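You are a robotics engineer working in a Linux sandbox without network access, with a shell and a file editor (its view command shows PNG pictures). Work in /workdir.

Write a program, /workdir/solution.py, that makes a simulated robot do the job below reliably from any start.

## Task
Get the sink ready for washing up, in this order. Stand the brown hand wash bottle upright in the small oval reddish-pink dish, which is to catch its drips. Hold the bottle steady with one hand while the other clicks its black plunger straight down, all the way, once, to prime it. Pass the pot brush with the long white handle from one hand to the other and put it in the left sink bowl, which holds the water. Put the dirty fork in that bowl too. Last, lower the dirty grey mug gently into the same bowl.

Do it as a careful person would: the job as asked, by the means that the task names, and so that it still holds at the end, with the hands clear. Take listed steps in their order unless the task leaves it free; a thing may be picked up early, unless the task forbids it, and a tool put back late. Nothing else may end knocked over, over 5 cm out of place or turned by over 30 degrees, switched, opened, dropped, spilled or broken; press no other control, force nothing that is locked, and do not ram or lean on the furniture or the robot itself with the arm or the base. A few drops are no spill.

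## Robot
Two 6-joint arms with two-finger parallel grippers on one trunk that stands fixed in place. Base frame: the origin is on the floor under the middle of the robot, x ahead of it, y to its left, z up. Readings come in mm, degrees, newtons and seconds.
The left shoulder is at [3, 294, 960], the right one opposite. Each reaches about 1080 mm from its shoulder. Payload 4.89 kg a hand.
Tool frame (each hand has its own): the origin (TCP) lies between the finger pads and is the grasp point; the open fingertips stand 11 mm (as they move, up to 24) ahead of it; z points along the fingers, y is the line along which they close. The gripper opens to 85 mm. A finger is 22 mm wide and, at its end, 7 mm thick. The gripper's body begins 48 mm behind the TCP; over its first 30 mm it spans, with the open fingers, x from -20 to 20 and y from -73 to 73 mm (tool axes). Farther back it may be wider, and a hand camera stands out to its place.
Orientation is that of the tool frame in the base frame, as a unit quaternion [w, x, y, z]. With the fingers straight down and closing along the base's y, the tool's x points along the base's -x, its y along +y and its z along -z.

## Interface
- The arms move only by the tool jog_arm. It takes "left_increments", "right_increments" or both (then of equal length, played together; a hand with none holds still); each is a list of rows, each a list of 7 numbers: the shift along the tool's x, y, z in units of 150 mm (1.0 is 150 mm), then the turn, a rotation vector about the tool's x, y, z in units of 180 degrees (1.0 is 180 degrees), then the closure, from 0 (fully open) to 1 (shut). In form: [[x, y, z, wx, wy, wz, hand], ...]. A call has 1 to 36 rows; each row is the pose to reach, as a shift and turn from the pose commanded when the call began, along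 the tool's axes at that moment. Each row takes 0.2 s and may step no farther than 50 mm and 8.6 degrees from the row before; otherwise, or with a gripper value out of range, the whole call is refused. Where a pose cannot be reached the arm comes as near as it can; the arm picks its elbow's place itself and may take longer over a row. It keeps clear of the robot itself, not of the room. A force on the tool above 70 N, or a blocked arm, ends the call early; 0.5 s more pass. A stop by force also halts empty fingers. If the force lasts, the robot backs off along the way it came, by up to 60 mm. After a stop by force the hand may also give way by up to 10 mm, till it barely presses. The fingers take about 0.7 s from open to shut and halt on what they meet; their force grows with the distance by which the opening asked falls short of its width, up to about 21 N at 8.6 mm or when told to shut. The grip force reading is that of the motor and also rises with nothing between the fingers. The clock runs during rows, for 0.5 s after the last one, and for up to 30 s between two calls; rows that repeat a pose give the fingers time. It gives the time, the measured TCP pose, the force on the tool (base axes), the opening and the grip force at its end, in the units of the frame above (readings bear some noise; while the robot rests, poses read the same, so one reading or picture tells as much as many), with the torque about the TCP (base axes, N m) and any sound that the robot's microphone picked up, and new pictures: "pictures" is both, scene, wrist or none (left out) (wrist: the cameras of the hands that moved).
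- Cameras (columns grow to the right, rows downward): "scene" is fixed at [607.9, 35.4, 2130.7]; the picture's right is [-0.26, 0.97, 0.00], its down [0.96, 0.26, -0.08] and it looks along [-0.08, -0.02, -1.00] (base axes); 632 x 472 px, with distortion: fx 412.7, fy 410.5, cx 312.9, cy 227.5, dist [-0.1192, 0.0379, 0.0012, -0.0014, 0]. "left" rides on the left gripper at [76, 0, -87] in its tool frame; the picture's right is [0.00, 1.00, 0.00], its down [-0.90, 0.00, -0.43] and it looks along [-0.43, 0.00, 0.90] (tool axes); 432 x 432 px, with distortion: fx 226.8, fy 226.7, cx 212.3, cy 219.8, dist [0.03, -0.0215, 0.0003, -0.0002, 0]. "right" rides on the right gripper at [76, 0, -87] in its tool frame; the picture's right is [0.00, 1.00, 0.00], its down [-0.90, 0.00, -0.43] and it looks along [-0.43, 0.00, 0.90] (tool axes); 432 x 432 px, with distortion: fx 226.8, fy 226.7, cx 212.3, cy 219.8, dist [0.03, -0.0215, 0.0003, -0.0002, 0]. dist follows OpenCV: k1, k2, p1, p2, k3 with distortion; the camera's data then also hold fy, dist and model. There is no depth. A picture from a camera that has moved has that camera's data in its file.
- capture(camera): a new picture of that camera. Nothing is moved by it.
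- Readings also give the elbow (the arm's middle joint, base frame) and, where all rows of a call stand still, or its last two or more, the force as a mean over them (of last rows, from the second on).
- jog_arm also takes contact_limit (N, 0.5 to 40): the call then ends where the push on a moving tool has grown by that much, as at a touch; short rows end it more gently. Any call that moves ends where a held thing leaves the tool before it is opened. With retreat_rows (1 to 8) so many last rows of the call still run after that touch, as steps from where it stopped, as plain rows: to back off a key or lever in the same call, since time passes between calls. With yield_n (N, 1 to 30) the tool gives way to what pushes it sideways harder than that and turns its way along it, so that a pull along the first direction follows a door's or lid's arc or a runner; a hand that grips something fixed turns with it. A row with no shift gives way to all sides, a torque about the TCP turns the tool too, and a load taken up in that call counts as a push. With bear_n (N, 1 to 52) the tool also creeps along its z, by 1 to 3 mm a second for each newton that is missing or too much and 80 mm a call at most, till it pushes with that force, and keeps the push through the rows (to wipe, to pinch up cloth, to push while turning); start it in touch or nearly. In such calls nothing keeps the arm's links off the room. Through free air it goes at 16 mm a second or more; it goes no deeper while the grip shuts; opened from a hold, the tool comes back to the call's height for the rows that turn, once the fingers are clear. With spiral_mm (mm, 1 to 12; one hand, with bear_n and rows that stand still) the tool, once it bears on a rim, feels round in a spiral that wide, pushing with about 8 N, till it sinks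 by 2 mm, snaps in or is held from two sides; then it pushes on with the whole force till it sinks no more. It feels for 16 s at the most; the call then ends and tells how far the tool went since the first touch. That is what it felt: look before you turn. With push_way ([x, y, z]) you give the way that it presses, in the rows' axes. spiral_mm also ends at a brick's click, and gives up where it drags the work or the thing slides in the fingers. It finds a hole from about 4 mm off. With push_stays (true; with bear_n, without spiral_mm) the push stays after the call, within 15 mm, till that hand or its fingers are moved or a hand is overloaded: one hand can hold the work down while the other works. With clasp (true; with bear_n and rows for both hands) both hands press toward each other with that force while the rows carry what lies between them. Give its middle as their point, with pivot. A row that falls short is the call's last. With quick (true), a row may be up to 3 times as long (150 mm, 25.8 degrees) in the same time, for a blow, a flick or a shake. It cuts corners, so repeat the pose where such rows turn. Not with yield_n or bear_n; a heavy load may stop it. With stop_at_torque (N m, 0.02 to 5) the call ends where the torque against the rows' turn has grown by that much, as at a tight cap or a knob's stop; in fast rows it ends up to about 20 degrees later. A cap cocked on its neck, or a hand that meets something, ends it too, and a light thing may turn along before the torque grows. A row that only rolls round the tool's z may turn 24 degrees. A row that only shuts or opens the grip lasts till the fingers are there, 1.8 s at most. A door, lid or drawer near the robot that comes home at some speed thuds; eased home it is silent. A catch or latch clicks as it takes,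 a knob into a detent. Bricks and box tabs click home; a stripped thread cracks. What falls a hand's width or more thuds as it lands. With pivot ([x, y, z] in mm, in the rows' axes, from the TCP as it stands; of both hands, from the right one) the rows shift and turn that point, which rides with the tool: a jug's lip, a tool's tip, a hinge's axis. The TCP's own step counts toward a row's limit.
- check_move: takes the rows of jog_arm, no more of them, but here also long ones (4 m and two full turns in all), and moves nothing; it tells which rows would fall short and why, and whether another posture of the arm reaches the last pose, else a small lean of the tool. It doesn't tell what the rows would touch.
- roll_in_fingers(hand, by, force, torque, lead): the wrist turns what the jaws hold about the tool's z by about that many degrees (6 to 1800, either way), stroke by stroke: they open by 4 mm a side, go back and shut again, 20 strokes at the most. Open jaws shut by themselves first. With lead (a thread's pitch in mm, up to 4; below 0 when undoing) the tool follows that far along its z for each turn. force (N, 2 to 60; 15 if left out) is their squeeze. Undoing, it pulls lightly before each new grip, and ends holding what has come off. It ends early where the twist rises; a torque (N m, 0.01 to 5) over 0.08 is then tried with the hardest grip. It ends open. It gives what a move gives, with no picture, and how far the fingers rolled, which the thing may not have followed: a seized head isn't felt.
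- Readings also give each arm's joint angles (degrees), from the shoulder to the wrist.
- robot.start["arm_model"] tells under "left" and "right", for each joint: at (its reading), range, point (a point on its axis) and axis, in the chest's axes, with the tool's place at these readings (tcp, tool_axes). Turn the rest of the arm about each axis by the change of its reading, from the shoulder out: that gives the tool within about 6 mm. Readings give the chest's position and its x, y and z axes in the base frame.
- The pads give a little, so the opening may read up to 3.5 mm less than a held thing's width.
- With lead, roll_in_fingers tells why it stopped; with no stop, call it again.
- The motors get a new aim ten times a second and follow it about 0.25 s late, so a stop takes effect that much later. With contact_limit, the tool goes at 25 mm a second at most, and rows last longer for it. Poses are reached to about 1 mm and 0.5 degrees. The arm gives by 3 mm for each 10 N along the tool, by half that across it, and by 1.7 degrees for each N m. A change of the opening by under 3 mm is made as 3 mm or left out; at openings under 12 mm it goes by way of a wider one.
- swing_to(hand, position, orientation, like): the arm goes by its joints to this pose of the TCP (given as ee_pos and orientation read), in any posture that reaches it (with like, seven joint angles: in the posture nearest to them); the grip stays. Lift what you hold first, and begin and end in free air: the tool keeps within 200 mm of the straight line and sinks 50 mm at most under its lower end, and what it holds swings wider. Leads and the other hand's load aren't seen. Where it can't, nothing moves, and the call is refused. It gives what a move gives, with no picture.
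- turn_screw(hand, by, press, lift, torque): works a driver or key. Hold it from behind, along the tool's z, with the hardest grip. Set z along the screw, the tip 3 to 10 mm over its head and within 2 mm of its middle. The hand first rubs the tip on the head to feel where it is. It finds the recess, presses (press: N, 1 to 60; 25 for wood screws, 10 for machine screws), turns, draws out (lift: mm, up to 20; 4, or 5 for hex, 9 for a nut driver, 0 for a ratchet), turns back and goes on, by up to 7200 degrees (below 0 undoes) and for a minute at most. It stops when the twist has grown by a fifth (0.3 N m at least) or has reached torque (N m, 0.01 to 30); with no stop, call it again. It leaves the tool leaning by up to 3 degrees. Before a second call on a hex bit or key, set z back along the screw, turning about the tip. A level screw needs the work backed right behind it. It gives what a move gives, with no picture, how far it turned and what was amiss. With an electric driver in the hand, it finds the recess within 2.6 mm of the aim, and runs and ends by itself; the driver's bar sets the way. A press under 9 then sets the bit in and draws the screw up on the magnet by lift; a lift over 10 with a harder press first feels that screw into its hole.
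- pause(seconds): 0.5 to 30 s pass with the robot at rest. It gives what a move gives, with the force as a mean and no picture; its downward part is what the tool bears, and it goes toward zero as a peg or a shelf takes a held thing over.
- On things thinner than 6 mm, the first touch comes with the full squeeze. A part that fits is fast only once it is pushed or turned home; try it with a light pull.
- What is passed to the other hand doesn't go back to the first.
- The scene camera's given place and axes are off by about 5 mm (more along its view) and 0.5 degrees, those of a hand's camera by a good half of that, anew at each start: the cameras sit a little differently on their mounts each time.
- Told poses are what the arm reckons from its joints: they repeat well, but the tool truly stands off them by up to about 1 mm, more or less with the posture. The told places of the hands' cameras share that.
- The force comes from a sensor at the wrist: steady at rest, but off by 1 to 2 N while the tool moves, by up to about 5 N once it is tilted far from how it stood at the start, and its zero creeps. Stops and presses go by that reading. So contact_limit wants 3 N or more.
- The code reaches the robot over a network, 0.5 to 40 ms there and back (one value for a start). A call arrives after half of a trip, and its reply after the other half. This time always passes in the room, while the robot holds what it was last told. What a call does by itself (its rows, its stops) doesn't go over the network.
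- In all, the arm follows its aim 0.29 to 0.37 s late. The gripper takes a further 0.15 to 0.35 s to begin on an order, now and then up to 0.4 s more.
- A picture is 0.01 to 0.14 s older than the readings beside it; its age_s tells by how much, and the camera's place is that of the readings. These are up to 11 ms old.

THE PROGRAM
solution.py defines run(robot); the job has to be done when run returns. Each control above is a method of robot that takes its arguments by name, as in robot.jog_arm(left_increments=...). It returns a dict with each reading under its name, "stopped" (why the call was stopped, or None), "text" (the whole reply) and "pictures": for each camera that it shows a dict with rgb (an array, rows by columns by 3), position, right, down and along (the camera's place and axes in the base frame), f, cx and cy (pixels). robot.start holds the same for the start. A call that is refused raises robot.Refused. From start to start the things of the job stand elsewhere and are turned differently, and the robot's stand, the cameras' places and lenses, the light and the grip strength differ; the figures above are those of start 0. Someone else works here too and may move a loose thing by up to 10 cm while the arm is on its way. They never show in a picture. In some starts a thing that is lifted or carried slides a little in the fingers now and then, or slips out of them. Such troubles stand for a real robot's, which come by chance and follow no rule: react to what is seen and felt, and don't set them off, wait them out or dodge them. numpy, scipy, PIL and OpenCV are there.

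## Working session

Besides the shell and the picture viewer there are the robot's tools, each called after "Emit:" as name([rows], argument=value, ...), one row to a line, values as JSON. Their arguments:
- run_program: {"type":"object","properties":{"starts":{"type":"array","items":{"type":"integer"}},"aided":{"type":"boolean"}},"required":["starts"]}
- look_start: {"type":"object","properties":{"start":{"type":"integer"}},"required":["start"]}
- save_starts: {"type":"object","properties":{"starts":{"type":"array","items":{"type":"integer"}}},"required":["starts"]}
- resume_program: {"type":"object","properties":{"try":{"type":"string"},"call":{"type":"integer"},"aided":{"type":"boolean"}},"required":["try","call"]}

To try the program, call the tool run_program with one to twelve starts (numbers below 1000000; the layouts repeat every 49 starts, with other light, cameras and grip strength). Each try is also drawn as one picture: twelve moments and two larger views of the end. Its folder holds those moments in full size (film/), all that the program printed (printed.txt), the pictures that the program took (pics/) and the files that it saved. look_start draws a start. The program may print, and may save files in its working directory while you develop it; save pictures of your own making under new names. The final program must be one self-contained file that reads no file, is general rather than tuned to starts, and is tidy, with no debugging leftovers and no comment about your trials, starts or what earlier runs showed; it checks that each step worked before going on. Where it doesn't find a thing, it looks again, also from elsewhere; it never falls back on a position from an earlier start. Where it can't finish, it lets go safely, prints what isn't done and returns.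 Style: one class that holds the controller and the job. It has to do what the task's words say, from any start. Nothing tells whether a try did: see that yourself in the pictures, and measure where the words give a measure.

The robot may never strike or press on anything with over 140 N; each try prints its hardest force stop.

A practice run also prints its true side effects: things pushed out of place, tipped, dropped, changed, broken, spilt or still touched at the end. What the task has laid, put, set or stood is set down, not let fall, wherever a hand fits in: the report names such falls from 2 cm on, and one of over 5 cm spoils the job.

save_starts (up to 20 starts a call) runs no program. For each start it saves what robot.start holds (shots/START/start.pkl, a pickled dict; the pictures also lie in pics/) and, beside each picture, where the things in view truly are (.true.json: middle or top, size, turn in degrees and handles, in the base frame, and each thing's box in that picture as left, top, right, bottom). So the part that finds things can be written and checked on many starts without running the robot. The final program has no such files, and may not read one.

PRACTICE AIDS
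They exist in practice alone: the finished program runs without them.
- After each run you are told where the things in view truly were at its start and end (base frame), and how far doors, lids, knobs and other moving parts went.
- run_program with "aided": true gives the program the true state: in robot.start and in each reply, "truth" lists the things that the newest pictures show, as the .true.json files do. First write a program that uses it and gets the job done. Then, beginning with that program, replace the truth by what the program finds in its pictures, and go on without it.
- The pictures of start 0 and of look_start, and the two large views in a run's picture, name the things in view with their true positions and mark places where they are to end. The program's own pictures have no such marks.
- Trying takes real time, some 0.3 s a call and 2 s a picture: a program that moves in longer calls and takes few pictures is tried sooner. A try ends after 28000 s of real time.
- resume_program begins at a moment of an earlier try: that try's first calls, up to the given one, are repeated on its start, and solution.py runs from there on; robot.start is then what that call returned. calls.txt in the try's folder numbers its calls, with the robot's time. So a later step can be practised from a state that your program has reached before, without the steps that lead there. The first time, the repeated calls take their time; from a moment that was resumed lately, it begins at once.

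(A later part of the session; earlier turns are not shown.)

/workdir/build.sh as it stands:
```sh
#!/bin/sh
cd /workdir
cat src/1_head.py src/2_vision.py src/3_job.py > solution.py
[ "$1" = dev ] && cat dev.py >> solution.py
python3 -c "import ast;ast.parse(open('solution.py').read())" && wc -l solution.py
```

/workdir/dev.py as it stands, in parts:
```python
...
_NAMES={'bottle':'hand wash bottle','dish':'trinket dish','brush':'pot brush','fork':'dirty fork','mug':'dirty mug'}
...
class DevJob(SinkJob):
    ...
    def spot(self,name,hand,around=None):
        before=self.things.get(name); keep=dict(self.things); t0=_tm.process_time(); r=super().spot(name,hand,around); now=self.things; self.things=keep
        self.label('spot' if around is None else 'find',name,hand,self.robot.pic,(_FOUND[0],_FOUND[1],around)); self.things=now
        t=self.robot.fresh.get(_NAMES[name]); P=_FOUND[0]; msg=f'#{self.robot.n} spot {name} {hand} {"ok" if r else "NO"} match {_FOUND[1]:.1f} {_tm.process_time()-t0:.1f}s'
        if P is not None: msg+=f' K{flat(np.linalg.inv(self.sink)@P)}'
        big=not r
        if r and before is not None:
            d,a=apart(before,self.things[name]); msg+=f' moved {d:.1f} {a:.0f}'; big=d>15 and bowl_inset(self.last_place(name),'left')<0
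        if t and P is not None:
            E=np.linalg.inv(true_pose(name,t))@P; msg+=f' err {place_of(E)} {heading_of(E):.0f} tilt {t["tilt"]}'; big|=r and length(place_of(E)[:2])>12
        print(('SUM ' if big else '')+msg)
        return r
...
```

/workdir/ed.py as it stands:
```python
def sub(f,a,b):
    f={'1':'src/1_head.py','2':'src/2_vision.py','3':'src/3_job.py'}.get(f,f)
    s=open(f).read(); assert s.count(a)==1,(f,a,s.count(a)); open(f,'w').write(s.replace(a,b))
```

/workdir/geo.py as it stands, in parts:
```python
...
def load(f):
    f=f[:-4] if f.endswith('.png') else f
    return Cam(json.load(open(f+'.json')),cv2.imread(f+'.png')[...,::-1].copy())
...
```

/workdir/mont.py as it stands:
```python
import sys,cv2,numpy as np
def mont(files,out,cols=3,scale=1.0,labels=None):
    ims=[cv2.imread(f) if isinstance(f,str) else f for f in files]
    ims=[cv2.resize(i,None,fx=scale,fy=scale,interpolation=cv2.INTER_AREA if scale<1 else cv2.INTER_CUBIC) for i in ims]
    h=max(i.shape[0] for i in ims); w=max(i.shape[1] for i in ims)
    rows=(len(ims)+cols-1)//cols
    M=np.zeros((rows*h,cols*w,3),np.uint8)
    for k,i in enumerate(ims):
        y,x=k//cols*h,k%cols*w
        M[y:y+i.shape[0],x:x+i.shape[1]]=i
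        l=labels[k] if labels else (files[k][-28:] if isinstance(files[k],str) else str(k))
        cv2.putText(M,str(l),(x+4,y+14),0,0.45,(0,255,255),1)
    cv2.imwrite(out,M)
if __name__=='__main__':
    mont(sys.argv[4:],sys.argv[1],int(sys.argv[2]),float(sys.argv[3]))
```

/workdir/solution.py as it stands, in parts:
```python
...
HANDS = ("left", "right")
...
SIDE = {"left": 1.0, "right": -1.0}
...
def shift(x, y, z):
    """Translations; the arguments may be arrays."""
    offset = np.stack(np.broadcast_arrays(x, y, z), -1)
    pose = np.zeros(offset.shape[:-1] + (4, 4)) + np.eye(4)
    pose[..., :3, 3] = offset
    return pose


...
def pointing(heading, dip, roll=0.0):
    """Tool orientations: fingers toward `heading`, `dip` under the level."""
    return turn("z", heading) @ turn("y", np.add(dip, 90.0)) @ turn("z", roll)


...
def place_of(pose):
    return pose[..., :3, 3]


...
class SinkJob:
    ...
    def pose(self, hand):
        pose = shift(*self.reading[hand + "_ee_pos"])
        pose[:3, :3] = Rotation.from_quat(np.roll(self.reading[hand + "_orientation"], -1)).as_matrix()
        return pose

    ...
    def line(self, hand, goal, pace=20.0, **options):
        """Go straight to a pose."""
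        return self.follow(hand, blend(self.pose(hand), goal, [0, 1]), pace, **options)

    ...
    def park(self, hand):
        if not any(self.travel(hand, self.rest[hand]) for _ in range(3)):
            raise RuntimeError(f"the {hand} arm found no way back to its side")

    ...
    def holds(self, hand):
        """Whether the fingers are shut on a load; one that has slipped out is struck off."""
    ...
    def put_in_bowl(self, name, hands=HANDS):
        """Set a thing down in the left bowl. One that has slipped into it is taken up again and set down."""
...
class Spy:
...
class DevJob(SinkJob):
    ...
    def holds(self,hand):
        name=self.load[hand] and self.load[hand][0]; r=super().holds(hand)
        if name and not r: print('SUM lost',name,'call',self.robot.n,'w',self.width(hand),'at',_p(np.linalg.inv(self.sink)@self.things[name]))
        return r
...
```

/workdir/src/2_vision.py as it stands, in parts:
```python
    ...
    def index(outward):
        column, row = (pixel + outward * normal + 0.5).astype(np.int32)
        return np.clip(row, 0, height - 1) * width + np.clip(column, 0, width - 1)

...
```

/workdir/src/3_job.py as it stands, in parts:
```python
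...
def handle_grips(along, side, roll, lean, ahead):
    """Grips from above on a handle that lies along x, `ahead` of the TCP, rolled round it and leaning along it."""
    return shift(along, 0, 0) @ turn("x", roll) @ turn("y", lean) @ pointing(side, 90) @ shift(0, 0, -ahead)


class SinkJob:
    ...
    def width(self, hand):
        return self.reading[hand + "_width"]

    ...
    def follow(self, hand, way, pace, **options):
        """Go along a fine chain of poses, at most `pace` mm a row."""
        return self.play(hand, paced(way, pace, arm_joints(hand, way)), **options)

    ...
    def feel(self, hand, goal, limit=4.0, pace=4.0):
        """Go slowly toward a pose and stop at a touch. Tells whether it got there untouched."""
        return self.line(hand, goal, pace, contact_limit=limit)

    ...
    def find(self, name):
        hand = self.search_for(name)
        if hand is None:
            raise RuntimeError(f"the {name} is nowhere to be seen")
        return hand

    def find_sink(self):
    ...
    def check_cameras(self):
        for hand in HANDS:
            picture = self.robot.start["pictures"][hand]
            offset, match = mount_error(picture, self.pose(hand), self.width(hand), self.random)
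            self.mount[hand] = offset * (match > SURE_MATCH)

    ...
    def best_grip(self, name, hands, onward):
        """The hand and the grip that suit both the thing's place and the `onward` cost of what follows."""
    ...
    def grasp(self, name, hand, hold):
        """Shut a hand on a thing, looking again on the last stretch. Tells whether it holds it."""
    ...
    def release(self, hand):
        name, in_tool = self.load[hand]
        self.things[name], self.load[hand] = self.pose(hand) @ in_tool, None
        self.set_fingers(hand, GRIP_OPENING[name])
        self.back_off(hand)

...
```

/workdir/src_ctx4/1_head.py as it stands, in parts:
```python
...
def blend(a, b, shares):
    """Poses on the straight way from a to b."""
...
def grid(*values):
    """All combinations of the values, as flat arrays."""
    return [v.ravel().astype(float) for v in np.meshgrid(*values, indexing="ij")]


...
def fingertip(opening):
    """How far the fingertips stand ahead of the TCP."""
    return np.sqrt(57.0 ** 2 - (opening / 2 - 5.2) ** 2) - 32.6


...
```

```bash
cd /workdir && cut -c1-200 runs/017_start93/log.txt; python3 mont.py v/a.png 3 1 runs/015_start93/pics/140_right.png runs/017_start93/pics/*right.png
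```

```text
#1 t318.5 R  n2 {'pictures': 'wrist'} p[ 526.5 -269.1  997.2] F[ 0.1 -0.5 -0.7] M[0.06, -0.02, -0.01] w9.2 g37.3  
#2 t319.6 R  n2 {'pictures': 'wrist'} p[ 564.1 -244.2  984.4] F[ 0.7 -0.8  0.2] M[0.11, 0.09, 0.01] w9.2 g37.4  
#3 t320.7 R  n2 {'pictures': 'wrist'} p[ 600.4 -218.2  973.6] F[ 0.5 -0.5 -1.4] M[0.06, 0.06, 0.0] w9.2 g37.3  
#4 t321.8 R  n2 {'pictures': 'wrist'} p[ 638.2 -193.4  962. ] F[-0.3 -1.3 -0.3] M[0.17, -0.05, -0.01] w9.2 g37.9  
#5 t323.1 R  n2 {'pictures': 'wrist'} p[ 674.7 -171.   947. ] F[-0.4 -0.7  0.2] M[0.1, -0.05, 0.01] w0.0 g30.4 stopped in row 2 (right hand): the held thing left the tool; the commanded pose is now th
```

View /workdir/v/a.png

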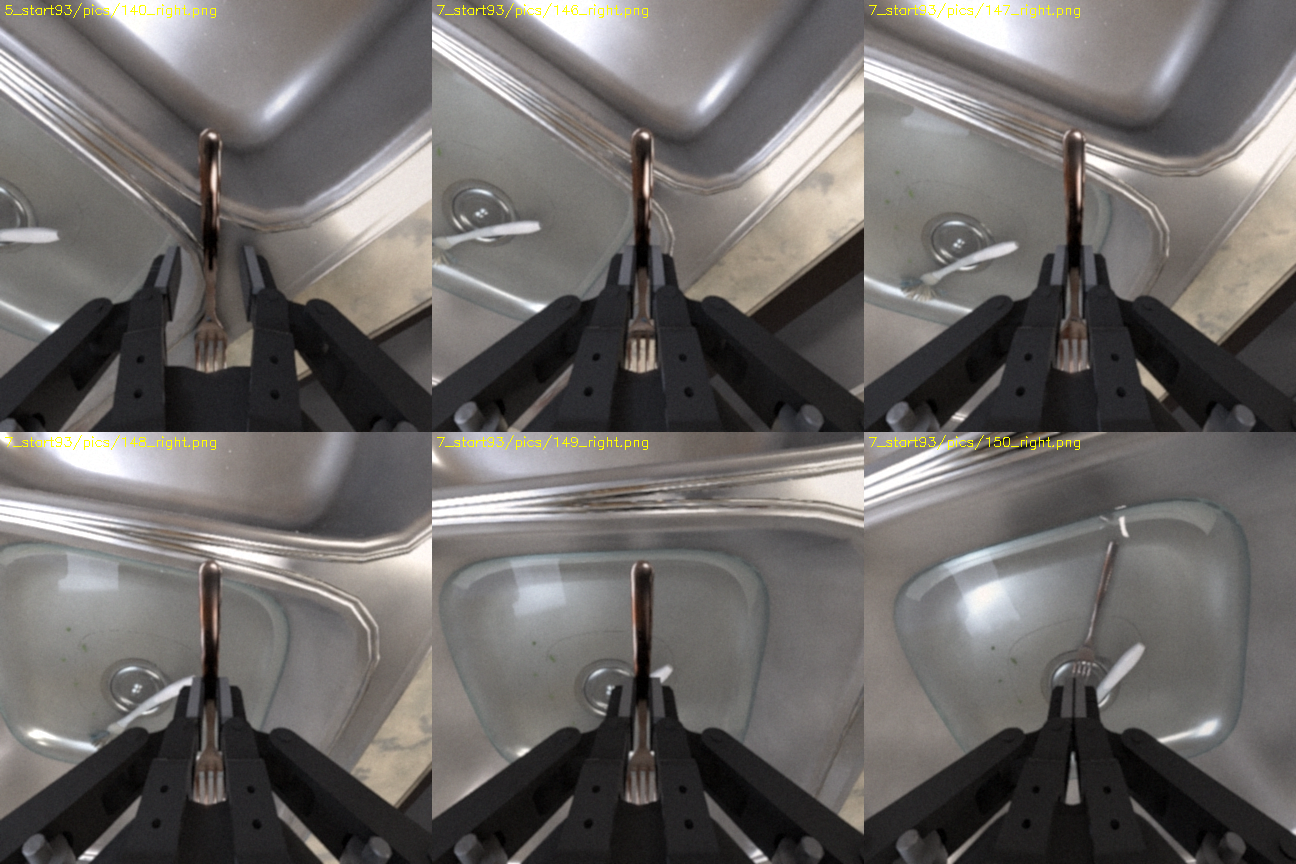

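```bash
cd /workdir && ./build.sh dev && cat >> solution.py <<'E'
class J(DevJob):
    def lift(self,name,hand,hold):
        r=super().lift(name,hand,hold)
        if r and place_of(self.pose(hand))[2]<950: self.line(hand,shift(0,0,1000-place_of(self.pose(hand))[2])@self.pose(hand),28)
        return self.holds(hand)
def run(robot):
    job=J(Spy(robot)); d=_pk.load(open('/workdir/runs/015_start93/lab_117_find_fork_right.pkl','rb'))
    job.sink,job.mount,job.things=d['sink'],d['mount'],d['things']; job.opening={'left':40.,'right':0.}
    job.rest={h:shift(330,640*SIDE[h],1280)@pointing(0,90) for h in HANDS}
    while not job.put_in_bowl('fork') and job.failures<3: job.failures+=1
    for h in HANDS: job.park(h)
E
```

```text
1478 solution.py
```

Emit:
resume_program(try="015_start93", call=115)

```text
start 93: the program ran to its end; ended at 381 s after 22 calls; force stops 0; side effects: used fork was dropped, not set down; dirty fork was let fall 12 cm into its place; picture: runs/018_start93/film.png
truly, at the start (base frame, mm): hand wash bottle middle [919.0, 101.0, 1007.0], turned 109.0 degrees; trinket dish middle [423.0, 188.0, 919.0], turned 1.0 degrees; black hand wash pump middle [921.0, 102.0, 1122.0], slid to -0.0 (shut 0.0, open 12.0); pot brush middle [689.0, -572.0, 770.0], turned 12.0 degrees; left sink bowl top [688.0, -95.0, 751.0], turned -90.0 degrees; dirty fork middle [408.0, -278.0, 921.0], turned 96.0 degrees; dirty mug middle [577.0, 588.0, 957.0], turned -81.0 degrees
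truly, at the end (base frame, mm): hand wash bottle middle [424.0, 182.0, 1007.0], turned -156.0 degrees; trinket dish middle [423.0, 188.0, 919.0], turned 1.0 degrees; black hand wash pump middle [423.0, 184.0, 1122.0], slid to -0.0 (shut 0.0, open 12.0); pot brush middle [670.0, 38.0, 802.0], turned 2.0 degrees; left sink bowl top [688.0, -95.0, 751.0], turned -90.0 degrees; dirty mug middle [577.0, 588.0, 957.0], turned -81.0 degrees; vinegar jug cap middle [576.0, -919.0, 1219.0], turned -89.0 degrees; big plastic cup middle [426.0, -928.0, 1052.0], turned -45.0 degrees; big plastic cup middle [426.0, -928.0, 1032.0], turned -113.0 degrees; big plastic cup middle [426.0, -928.0, 1012.0], turned -90.0 degrees; cleaning vinegar jug middle [572.0, -941.0, 1067.0], turned -89.0 degrees
truly, parts that move: black hand wash pump slides from 0 (shut) to 12 (open) mm: -0 at the start, -0 to -0 on the way, -0 at the end; tap heat collar turns from 0 (shut) to 60 (open) degrees: 0 at the start, 0 to 0 on the way, 0 at the end; tap lever turns from 0 (shut) to 40 (open) degrees: 0 at the start, 0 to 0 on the way, 0 at the end; grey hand soap pump slides from 0 (shut) to 12 (open) mm: -0 at the start, -0 to -0 on the way, -0 at the end; pull-down spray head slides from 0 (shut) to 60 (open) mm: -0 at the start, -0 to -0 on the way, -0 at the end; tap spout turns from 0 (shut) to -75 (open) degrees: 0 at the start, 0 to 0 on the way, 0 at the end
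```

```bash
cd /workdir && cut -c1-170 runs/018_start93/log.txt | sed -n 10,24p; cat > solution.py <<'E'
def run(robot):
    robot.pause(seconds=2)
E
```

```text
#9 spot fork right ok match 8.7 1.1s K[-11.2 -64.8  91.8] moved 3.9 0
#10 t349.7 R play<set_fingers<grasp<lift n2  p[ 677.3 -178.6  776.3] F[ 0.6 -0.2  0.3] M[0.05, 0.07, -0.01] w9.2 g37.5  
#11 t351.1 R play<follow<line<lift n4  p[ 676.6 -178.1  789.2] F[ 0.3  0.3 -1.2] M[-0.04, 0.05, -0.01] w9.2 g37.9  
#12 t353.0 R play<follow<line<back_off n6  p[ 676.9 -178.2  840. ] F[ 0.4 -0.1 -1.6] M[0.01, 0.05, -0.01] w9.2 g37.9  
#13 t355.3 R play<follow<line<lift n8  p[ 676.8 -178.3  999.5] F[ 0.3  0.2 -1.2] M[-0.04, 0.03, -0.01] w8.8 g37.7  
   berth fork right K[ -0. -88. 750.] yaw -165 tilt 0 cost 7.7 sep 50 armgap 46 q[  9.  42.  90. 131.  90.  -5.]
#14 t359.9 R play<travel<put_down<put_in_bowl n19  p[ 705.7 -178.8  821.9] F[0.2 0.  0. ] M[0.01, 0.01, -0.02] w8.8 g37.1  
#15 t361.4 R play<follow<line<lower n4  p[ 705.2 -179.   811.5] F[ 1.  -0.5 -0.8] M[0.08, 0.11, -0.01] w8.8 g38.1  
#16 t365.0 R play<follow<line<feel n17 {'contact_limit': 4.0} p[ 704.4 -178.5  775.2] F[0.3 0.2 1.5] M[0.01, 0.01, 0.02] w8.8 g37.8 stopped in row 15 (right hand): the fo
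   lowered True [-0.7  0.2 -1.1]
#17 t366.7 R play<set_fingers<release<put_down n2  p[ 704.4 -178.5  775.3] F[0.7 0.  0.1] M[0.02, 0.08, 0.0] w36.4 g0.0  
#18 t369.2 R play<follow<line<back_off n9  p[ 705.1 -178.6  860.1] F[ 0.4 -0.3 -0.8] M[0.07, 0.07, -0.02] w36.4 g0.1  
#19 t373.9 R play<travel<<genexpr><look_at n20  p[ 678.3 -148.6  997.6] F[ 1.   0.4 -0.2] M[-0.03, 0.12, 0.01] w36.4 g0.0  
#20 spot brush right ok match 11.4 0.8s K[-17.2 125.5  -0.6] moved 83.3 48
#21 spot fork right ok match 13.4 1.0s K[  -1.5  -91.3 -164.9] moved 3.5 0
```

Emit:
resume_program(try="015_start93", call=115)

```text
start 93: the program ran to its end; ended at 323 s after 1 calls; force stops 0; side effects: used fork was dropped, not set down; dirty fork was let fall 17 cm into its place; picture: runs/019_start93/film.png
truly, at the start (base frame, mm): hand wash bottle middle [919.0, 101.0, 1007.0], turned 109.0 degrees; trinket dish middle [423.0, 188.0, 919.0], turned 1.0 degrees; black hand wash pump middle [921.0, 102.0, 1122.0], slid to -0.0 (shut 0.0, open 12.0); pot brush middle [689.0, -572.0, 770.0], turned 12.0 degrees; left sink bowl top [688.0, -95.0, 751.0], turned -90.0 degrees; dirty fork middle [408.0, -278.0, 921.0], turned 96.0 degrees; dirty mug middle [577.0, 588.0, 957.0], turned -81.0 degrees
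truly, at the end (base frame, mm): hand wash bottle middle [424.0, 182.0, 1007.0], turned -156.0 degrees; trinket dish middle [423.0, 188.0, 919.0], turned 1.0 degrees; black hand wash pump middle [423.0, 184.0, 1122.0], slid to -0.0 (shut 0.0, open 12.0); pot brush middle [678.0, -46.0, 802.0], turned 49.0 degrees; left sink bowl top [688.0, -95.0, 751.0], turned -90.0 degrees; dirty mug middle [577.0, 588.0, 957.0], turned -81.0 degrees; hand soap bottle middle [953.0, -19.0, 984.0], turned -63.0 degrees; tap heat collar middle [926.0, -338.0, 990.0], turned to 0.0 degrees (shut 0.0, open 60.0); tap lever middle [917.0, -349.0, 1041.0], turned to 0.0 degrees (shut 0.0, open 40.0); cutting board middle [979.0, -276.0, 1046.0], turned -90.0 degrees; grey hand soap pump middle [951.0, -20.0, 1078.0], slid to -0.0 (shut 0.0, open 12.0); pull-down spray head middle [730.0, -453.0, 1108.0], slid to -0.0 (shut 0.0, open 60.0); cutlery holder middle [764.0, 205.0, 995.0], turned -90.0 degrees; dish soap bottle middle [971.0, -463.0, 987.0], turned -84.0 degrees; dish soap cap middle [971.0, -463.0, 1065.0], turned -84.0 degrees
truly, parts that move: black hand wash pump slides from 0 (shut) to 12 (open) mm: -0 at the start, -0 to -0 on the way, -0 at the end; tap heat collar turns from 0 (shut) to 60 (open) degrees: 0 at the start, 0 to 0 on the way, 0 at the end; tap lever turns from 0 (shut) to 40 (open) degrees: 0 at the start, 0 to 0 on the way, 0 at the end; grey hand soap pump slides from 0 (shut) to 12 (open) mm: -0 at the start, -0 to -0 on the way, -0 at the end; pull-down spray head slides from 0 (shut) to 60 (open) mm: -0 at the start, -0 to -0 on the way, -0 at the end
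```

```bash
cd /workdir; grep lowered runs/016_start93/log.txt; ./build.sh dev && cat > scen2.py <<'E'


# ======================= GRIP COMPARISON (dev only) =======================
class GripJob(DevJob):
    def rel(self,hand):
        self.robot.capture(camera=hand); t=self.robot.fresh.get('dirty fork')
        return (np.array(t['centre'])-place_of(self.pose(hand)),t['tilt']) if t else (np.full(3,np.nan),-1)
    def run(self):
        self.check_cameras(); self.find_sink()
        self.rest={h:shift(330,640*SIDE[h],1280)@pointing(0,90) for h in HANDS}
        V=[(-22,1.5),(-64,0.6),(0,0.6)]; k=int(self.robot.start['pictures']['left']['rgb'].sum())%3; out=[]
        for i in range(6):
            along,z=V[(i+k)%3]; H=np.concatenate([shift(0,0,z)@handle_grips(along,np.array([s]),0,0,fingertip(9)) for s in (0,180)])
            globals()['grips']=lambda name: (H,np.zeros(2))
            for _ in range(3):
                self.find('fork'); hand,hold=self.best_grip('fork',['right'],lambda h,g:0)
                if self.grasp('fork',hand,hold): break
            else: break
            T=self.pose(hand); r0=self.rel(hand); self.line(hand,shift(0,0,26)@T,6); res=f'{along}:'
            for leg in range(4):
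                if not self.holds(hand): break
                self.follow(hand,np.concatenate([blend(shift(0,0,26)@T,shift(0,110,26)@T,np.linspace(0,1,9)),blend(shift(0,110,26)@T,shift(0,0,26)@T,np.linspace(0,1,9))[1:]]),20)
                if self.holds(hand):
                    r=self.rel(hand); res+=f' {r[0][2]-r0[0][2]:.0f}/{r[1]:.0f}'
            if self.holds(hand): self.feel(hand,shift(0,0,-3)@T,pace=3)
            if self.holds(hand): self.release(hand)
            else: res+=' LOST'
            out.append(res)
        _print('RESULT',' | '.join(out))
_p2=print
def print(*a,**k): open('log.txt','a').write(' '.join(str(x) for x in a)+'\n')
def run(robot):
    GripJob(Spy(robot)).run()
E
cat scen2.py >> solution.py
```

```text
   lowered True [ 0.7  0.4 -0.4]
   lowered True [-0.2 -0.4  0.7]
1478 solution.py
```

Emit:
run_program(starts=[26,30,85,88,93,94], aided=true)

```text
start 26: the program ran to its end; ended at 250 s after 137 calls; force stops 0; side effects: none; picture: runs/020_start26/film.png
truly, at the start (base frame, mm): hand wash bottle middle [945.0, 96.0, 1007.0], turned 5.0 degrees; trinket dish middle [437.0, 273.0, 919.0], turned 39.0 degrees; black hand wash pump middle [945.0, 93.0, 1122.0], slid to -0.0 (shut 0.0, open 12.0); pot brush middle [689.0, -572.0, 770.0], turned 12.0 degrees; left sink bowl top [688.0, -95.0, 751.0], turned -90.0 degrees; dirty fork middle [394.0, -493.0, 921.0], turned 106.0 degrees; dirty mug middle [478.0, 653.0, 957.0], turned 28.0 degrees
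truly, at the end (base frame, mm): hand wash bottle middle [945.0, 96.0, 1007.0], turned 5.0 degrees; trinket dish middle [437.0, 273.0, 919.0], turned 39.0 degrees; black hand wash pump middle [945.0, 93.0, 1122.0], slid to -0.0 (shut 0.0, open 12.0); pot brush middle [689.0, -572.0, 770.0], turned 12.0 degrees; left sink bowl top [688.0, -95.0, 751.0], turned -90.0 degrees; dirty fork middle [395.0, -496.0, 921.0], turned 107.0 degrees; dirty mug middle [478.0, 653.0, 957.0], turned 28.0 degrees; pull-down spray head middle [730.0, -453.0, 1108.0], slid to -0.0 (shut 0.0, open 60.0); big plastic cup middle [426.0, -928.0, 1032.0], turned -113.0 degrees; big plastic cup middle [426.0, -928.0, 1012.0], turned -90.0 degrees; big plastic cup middle [426.0, -928.0, 1052.0], turned -45.0 degrees; cleaning vinegar jug middle [572.0, -941.0, 1067.0], turned -89.0 degrees; vinegar jug cap middle [576.0, -919.0, 1219.0], turned -89.0 degrees
truly, parts that move: black hand wash pump slides from 0 (shut) to 12 (open) mm: -0 at the start, -0 to -0 on the way, -0 at the end; pull-down spray head slides from 0 (shut) to 60 (open) mm: -0 at the start, -0 to -0 on the way, -0 at the end; tap spout turns from 0 (shut) to -75 (open) degrees: 0 at the start, 0 to 0 on the way, 0 at the end
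RESULT 0: -0/0 -0/0 -1/2 -1/2 | -22: -0/0 -1/0 -0/0 0/1 | -64: -0/0 1/0 -0/0 -0/0 | 0: -0/0 -1/4 -1/4 -2/4 | -22: 0/0 -0/1 -0/0 -1/0 | -64: -0/0 0/1 -0/0 0/0

start 30: the program ran to its end; ended at 250 s after 126 calls; force stops 0; side effects: none; picture: runs/020_start30/film.png
truly, at the start (base frame, mm): hand wash bottle middle [876.0, 108.0, 1007.0], turned 8.0 degrees; trinket dish middle [382.0, 305.0, 919.0], turned -130.0 degrees; black hand wash pump middle [876.0, 105.0, 1122.0], slid to -0.0 (shut 0.0, open 12.0); pot brush middle [639.0, -572.0, 770.0], turned 12.0 degrees; left sink bowl top [638.0, -95.0, 751.0], turned -90.0 degrees; dirty fork middle [332.0, -454.0, 921.0], turned 104.0 degrees; dirty mug middle [453.0, 595.0, 957.0], turned -160.0 degrees; cutlery holder middle [714.0, 205.0, 995.0], turned -90.0 degrees
truly, at the end (base frame, mm): hand wash bottle middle [876.0, 108.0, 1007.0], turned 8.0 degrees; trinket dish middle [382.0, 305.0, 919.0], turned -130.0 degrees; black hand wash pump middle [876.0, 105.0, 1122.0], slid to -0.0 (shut 0.0, open 12.0); pot brush middle [639.0, -572.0, 770.0], turned 12.0 degrees; left sink bowl top [638.0, -95.0, 751.0], turned -90.0 degrees; dirty fork middle [354.0, -338.0, 921.0], turned 107.0 degrees; dirty mug middle [453.0, 595.0, 957.0], turned -160.0 degrees; pull-down spray head middle [680.0, -453.0, 1108.0], slid to -0.0 (shut 0.0, open 60.0)
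truly, parts that move: black hand wash pump slides from 0 (shut) to 12 (open) mm: -0 at the start, -0 to -0 on the way, -0 at the end; pull-down spray head slides from 0 (shut) to 60 (open) mm: -0 at the start, -0 to -0 on the way, -0 at the end; tap spout turns from 0 (shut) to -75 (open) degrees: 0 at the start, 0 to 0 on the way, 0 at the end
RESULT 0: 0/0 -1/0 -0/0 0/0 | -22: LOST | -64: LOST | 0: -0/3 -1/3 -1/3 -1/3 | -22: 0/0 0/1 -2/5 -5/8 | -64: 0/0 -0/0 -0/0 0/0

start 85: the program ran to its end; ended at 254 s after 137 calls; force stops 0; side effects: none; picture: runs/020_start85/film.png
truly, at the start (base frame, mm): hand wash bottle middle [918.0, -120.0, 1007.0], turned -54.0 degrees; trinket dish middle [395.0, 5.0, 919.0], turned 134.0 degrees; black hand wash pump middle [916.0, -121.0, 1122.0], slid to -0.0 (shut 0.0, open 12.0); pot brush middle [639.0, -772.0, 770.0], turned 12.0 degrees; left sink bowl top [638.0, -295.0, 751.0], turned -90.0 degrees; dirty fork middle [366.0, -446.0, 921.0], turned 93.0 degrees; dirty mug middle [551.0, 396.0, 957.0], turned 2.0 degrees
truly, at the end (base frame, mm): hand wash bottle middle [918.0, -120.0, 1007.0], turned -54.0 degrees; trinket dish middle [395.0, 5.0, 919.0], turned 134.0 degrees; black hand wash pump middle [916.0, -121.0, 1122.0], slid to -0.0 (shut 0.0, open 12.0); pot brush middle [639.0, -772.0, 770.0], turned 12.0 degrees; left sink bowl top [638.0, -295.0, 751.0], turned -90.0 degrees; dirty fork middle [366.0, -445.0, 921.0], turned 95.0 degrees; dirty mug middle [551.0, 396.0, 957.0], turned 2.0 degrees; pull-down spray head middle [680.0, -653.0, 1108.0], slid to -0.0 (shut 0.0, open 60.0)
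truly, parts that move: black hand wash pump slides from 0 (shut) to 12 (open) mm: -0 at the start, -0 to -0 on the way, -0 at the end; pull-down spray head slides from 0 (shut) to 60 (open) mm: -0 at the start, -0 to -0 on the way, -0 at the end; tap spout turns from 0 (shut) to -75 (open) degrees: 0 at the start, 0 to 0 on the way, 0 at the end
RESULT 0: -0/0 -0/0 -0/0 0/0 | -22: 0/0 -1/0 -1/0 -0/0 | -64: 1/0 0/0 -0/0 0/1 | 0: -1/0 -0/0 0/0 -0/0 | -22: -0/0 -1/0 0/1 -1/1 | -64: 0/0 0/0 0/1 -0/0

start 88: the program ran to its end; ended at 230 s after 129 calls; force stops 0; side effects: none; picture: runs/020_start88/film.png
truly, at the start (base frame, mm): hand wash bottle middle [911.0, 102.0, 1007.0], turned 98.0 degrees; trinket dish middle [405.0, 227.0, 919.0], turned 174.0 degrees; black hand wash pump middle [914.0, 102.0, 1122.0], slid to -0.0 (shut 0.0, open 12.0); pot brush middle [689.0, -572.0, 770.0], turned 12.0 degrees; left sink bowl top [688.0, -95.0, 751.0], turned -90.0 degrees; dirty fork middle [401.0, -370.0, 921.0], turned -68.0 degrees; dirty mug middle [456.0, 377.0, 957.0], turned -63.0 degrees
truly, at the end (base frame, mm): hand wash bottle middle [911.0, 102.0, 1007.0], turned 98.0 degrees; trinket dish middle [405.0, 227.0, 919.0], turned 174.0 degrees; black hand wash pump middle [914.0, 102.0, 1122.0], slid to -0.0 (shut 0.0, open 12.0); pot brush middle [689.0, -572.0, 770.0], turned 12.0 degrees; left sink bowl top [688.0, -95.0, 751.0], turned -90.0 degrees; dirty fork middle [388.0, -270.0, 918.0], turned -57.0 degrees; dirty mug middle [456.0, 377.0, 957.0], turned -63.0 degrees; pull-down spray head middle [730.0, -453.0, 1108.0], slid to -0.0 (shut 0.0, open 60.0)
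truly, parts that move: black hand wash pump slides from 0 (shut) to 12 (open) mm: -0 at the start, -0 to -0 on the way, -0 at the end; pull-down spray head slides from 0 (shut) to 60 (open) mm: -0 at the start, -0 to -0 on the way, -0 at the end; tap spout turns from 0 (shut) to -75 (open) degrees: 0 at the start, 0 to 0 on the way, 0 at the end
RESULT 0: 0/0 -0/0 0/0 0/1 | -22: -5/7 -6/9 -6/9 -6/9 | -64: 0/1 -0/1 0/1 -1/1 | 0: -2/5 -1/5 -2/5 -2/5 | -22: -1/0 -0/0 -0/0 -3/4 | -64: -4/4 LOST

start 93: the program ran to its end; ended at 241 s after 127 calls; force stops 0; side effects: none; picture: runs/020_start93/film.png
truly, at the start (base frame, mm): hand wash bottle middle [919.0, 101.0, 1007.0], turned 109.0 degrees; trinket dish middle [423.0, 188.0, 919.0], turned 1.0 degrees; black hand wash pump middle [921.0, 102.0, 1122.0], slid to -0.0 (shut 0.0, open 12.0); pot brush middle [689.0, -572.0, 770.0], turned 12.0 degrees; left sink bowl top [688.0, -95.0, 751.0], turned -90.0 degrees; dirty fork middle [408.0, -278.0, 921.0], turned 96.0 degrees; dirty mug middle [577.0, 588.0, 957.0], turned -81.0 degrees
truly, at the end (base frame, mm): hand wash bottle middle [919.0, 101.0, 1007.0], turned 109.0 degrees; trinket dish middle [423.0, 188.0, 919.0], turned 1.0 degrees; black hand wash pump middle [921.0, 102.0, 1122.0], slid to -0.0 (shut 0.0, open 12.0); pot brush middle [689.0, -572.0, 770.0], turned 12.0 degrees; left sink bowl top [688.0, -95.0, 751.0], turned -90.0 degrees; dirty fork middle [408.0, -234.0, 921.0], turned 95.0 degrees; dirty mug middle [577.0, 588.0, 957.0], turned -81.0 degrees; pull-down spray head middle [730.0, -453.0, 1108.0], slid to -0.0 (shut 0.0, open 60.0)
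truly, parts that move: black hand wash pump slides from 0 (shut) to 12 (open) mm: -0 at the start, -0 to -0 on the way, -0 at the end; pull-down spray head slides from 0 (shut) to 60 (open) mm: -0 at the start, -0 to -0 on the way, -0 at the end; tap spout turns from 0 (shut) to -75 (open) degrees: 0 at the start, 0 to 0 on the way, 0 at the end
RESULT -64: 0/0 LOST | 0: -0/0 -0/0 0/0 0/0 | -22: 0/0 0/0 -0/0 -0/0 | -64: -1/0 -0/0 -1/0 -1/0 | 0: -0/0 -0/0 -0/0 0/0 | -22: LOST

start 94: the program ran to its end; ended at 246 s after 137 calls; force stops 0; side effects: none; picture: runs/020_start94/film.png
truly, at the start (base frame, mm): hand wash bottle middle [960.0, 91.0, 1007.0], turned -85.0 degrees; trinket dish middle [410.0, 221.0, 919.0], turned -65.0 degrees; black hand wash pump middle [958.0, 91.0, 1122.0], slid to -0.0 (shut 0.0, open 12.0); pot brush middle [689.0, -572.0, 770.0], turned 12.0 degrees; left sink bowl top [688.0, -95.0, 751.0], turned -90.0 degrees; dirty fork middle [378.0, -362.0, 921.0], turned -81.0 degrees; dirty mug middle [492.0, 650.0, 957.0], turned 88.0 degrees
truly, at the end (base frame, mm): hand wash bottle middle [960.0, 91.0, 1007.0], turned -85.0 degrees; trinket dish middle [410.0, 221.0, 919.0], turned -65.0 degrees; black hand wash pump middle [958.0, 91.0, 1122.0], slid to -0.0 (shut 0.0, open 12.0); pot brush middle [689.0, -572.0, 770.0], turned 12.0 degrees; left sink bowl top [688.0, -95.0, 751.0], turned -90.0 degrees; dirty fork middle [384.0, -359.0, 921.0], turned -81.0 degrees; dirty mug middle [492.0, 650.0, 957.0], turned 88.0 degrees; pull-down spray head middle [730.0, -453.0, 1108.0], slid to -0.0 (shut 0.0, open 60.0)
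truly, parts that move: black hand wash pump slides from 0 (shut) to 12 (open) mm: -0 at the start, -0 to -0 on the way, -0 at the end; pull-down spray head slides from 0 (shut) to 60 (open) mm: -0 at the start, -0 to -0 on the way, -0 at the end; tap spout turns from 0 (shut) to -75 (open) degrees: 0 at the start, 0 to 0 on the way, 0 at the end
RESULT 0: -0/0 -0/0 0/0 0/0 | -22: 0/0 -2/4 -2/4 -2/4 | -64: -1/0 0/0 0/0 -1/0 | 0: -0/0 -1/0 -1/3 -1/5 | -22: 0/0 -0/0 0/0 -3/5 | -64: -0/0 0/0 -1/0 -0/0
```

```bash
cd /workdir && python3 - <<'E'
s=open('scen2.py').read()
s=s.replace("def rel(self,hand):","def rel(self,hand,name):").replace("get('dirty fork')","get(_NAMES[name])")
a=s.index("        V=[(-22"); b=s.index("        _print('RESULT'")
s=s[:a]+'''        k=int(self.robot.start['pictures']['left']['rgb'].sum())%2; out=[]
        for name,along in [('fork',(2,9)[(i+k)%2]) for i in range(4)]+[('brush',(-4,28)[(i+k)%2]) for i in range(4)]:
            if name=='fork': H=np.concatenate([shift(0,0,.6)@handle_grips(along,np.array([s]),0,0,fingertip(9)) for s in (0,180)]); D=shift(0,110,0); n=1
            else:
                roll,lean=grid((-8,0,8),(-8,0,8)); H=handle_grips(along,180,roll,lean,12); D=shift(-55,0,0); n=2
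            globals()['grips']=lambda name: (H,np.zeros(len(H)))
            for _ in range(3):
                self.find(name); hand,hold=self.best_grip(name,['right'],lambda h,g:0)
                if hand and self.grasp(name,hand,hold): break
            else: continue
            T=self.pose(hand); r0=self.rel(hand,name); U=shift(0,0,26)@T; self.line(hand,U,6); res=f'{name[0]}{along} w{self.width(hand)}:'
            for leg in range(4):
                if not self.holds(hand): break
                self.follow(hand,np.concatenate([[U]]+[blend(U,D@U,np.r_[1:9,7:-1:-1]/8)]*n),20)
                if self.holds(hand):
                    r=self.rel(hand,name); res+=f' {r[0][2]-r0[0][2]:.0f}/{r[1]-r0[1]:.0f}'
            if self.holds(hand): self.feel(hand,shift(0,0,-1)@T,pace=3)
            if self.holds(hand): self.release(hand)
            else: res+=' LOST'
            out.append(res)
'''+s[b:]
open('scen2.py','w').write(s)
E
./build.sh dev; cat scen2.py >> solution.py; python3 -c "import ast;ast.parse(open('/workdir/solution.py').read())"
```

```text
1478 solution.py
```

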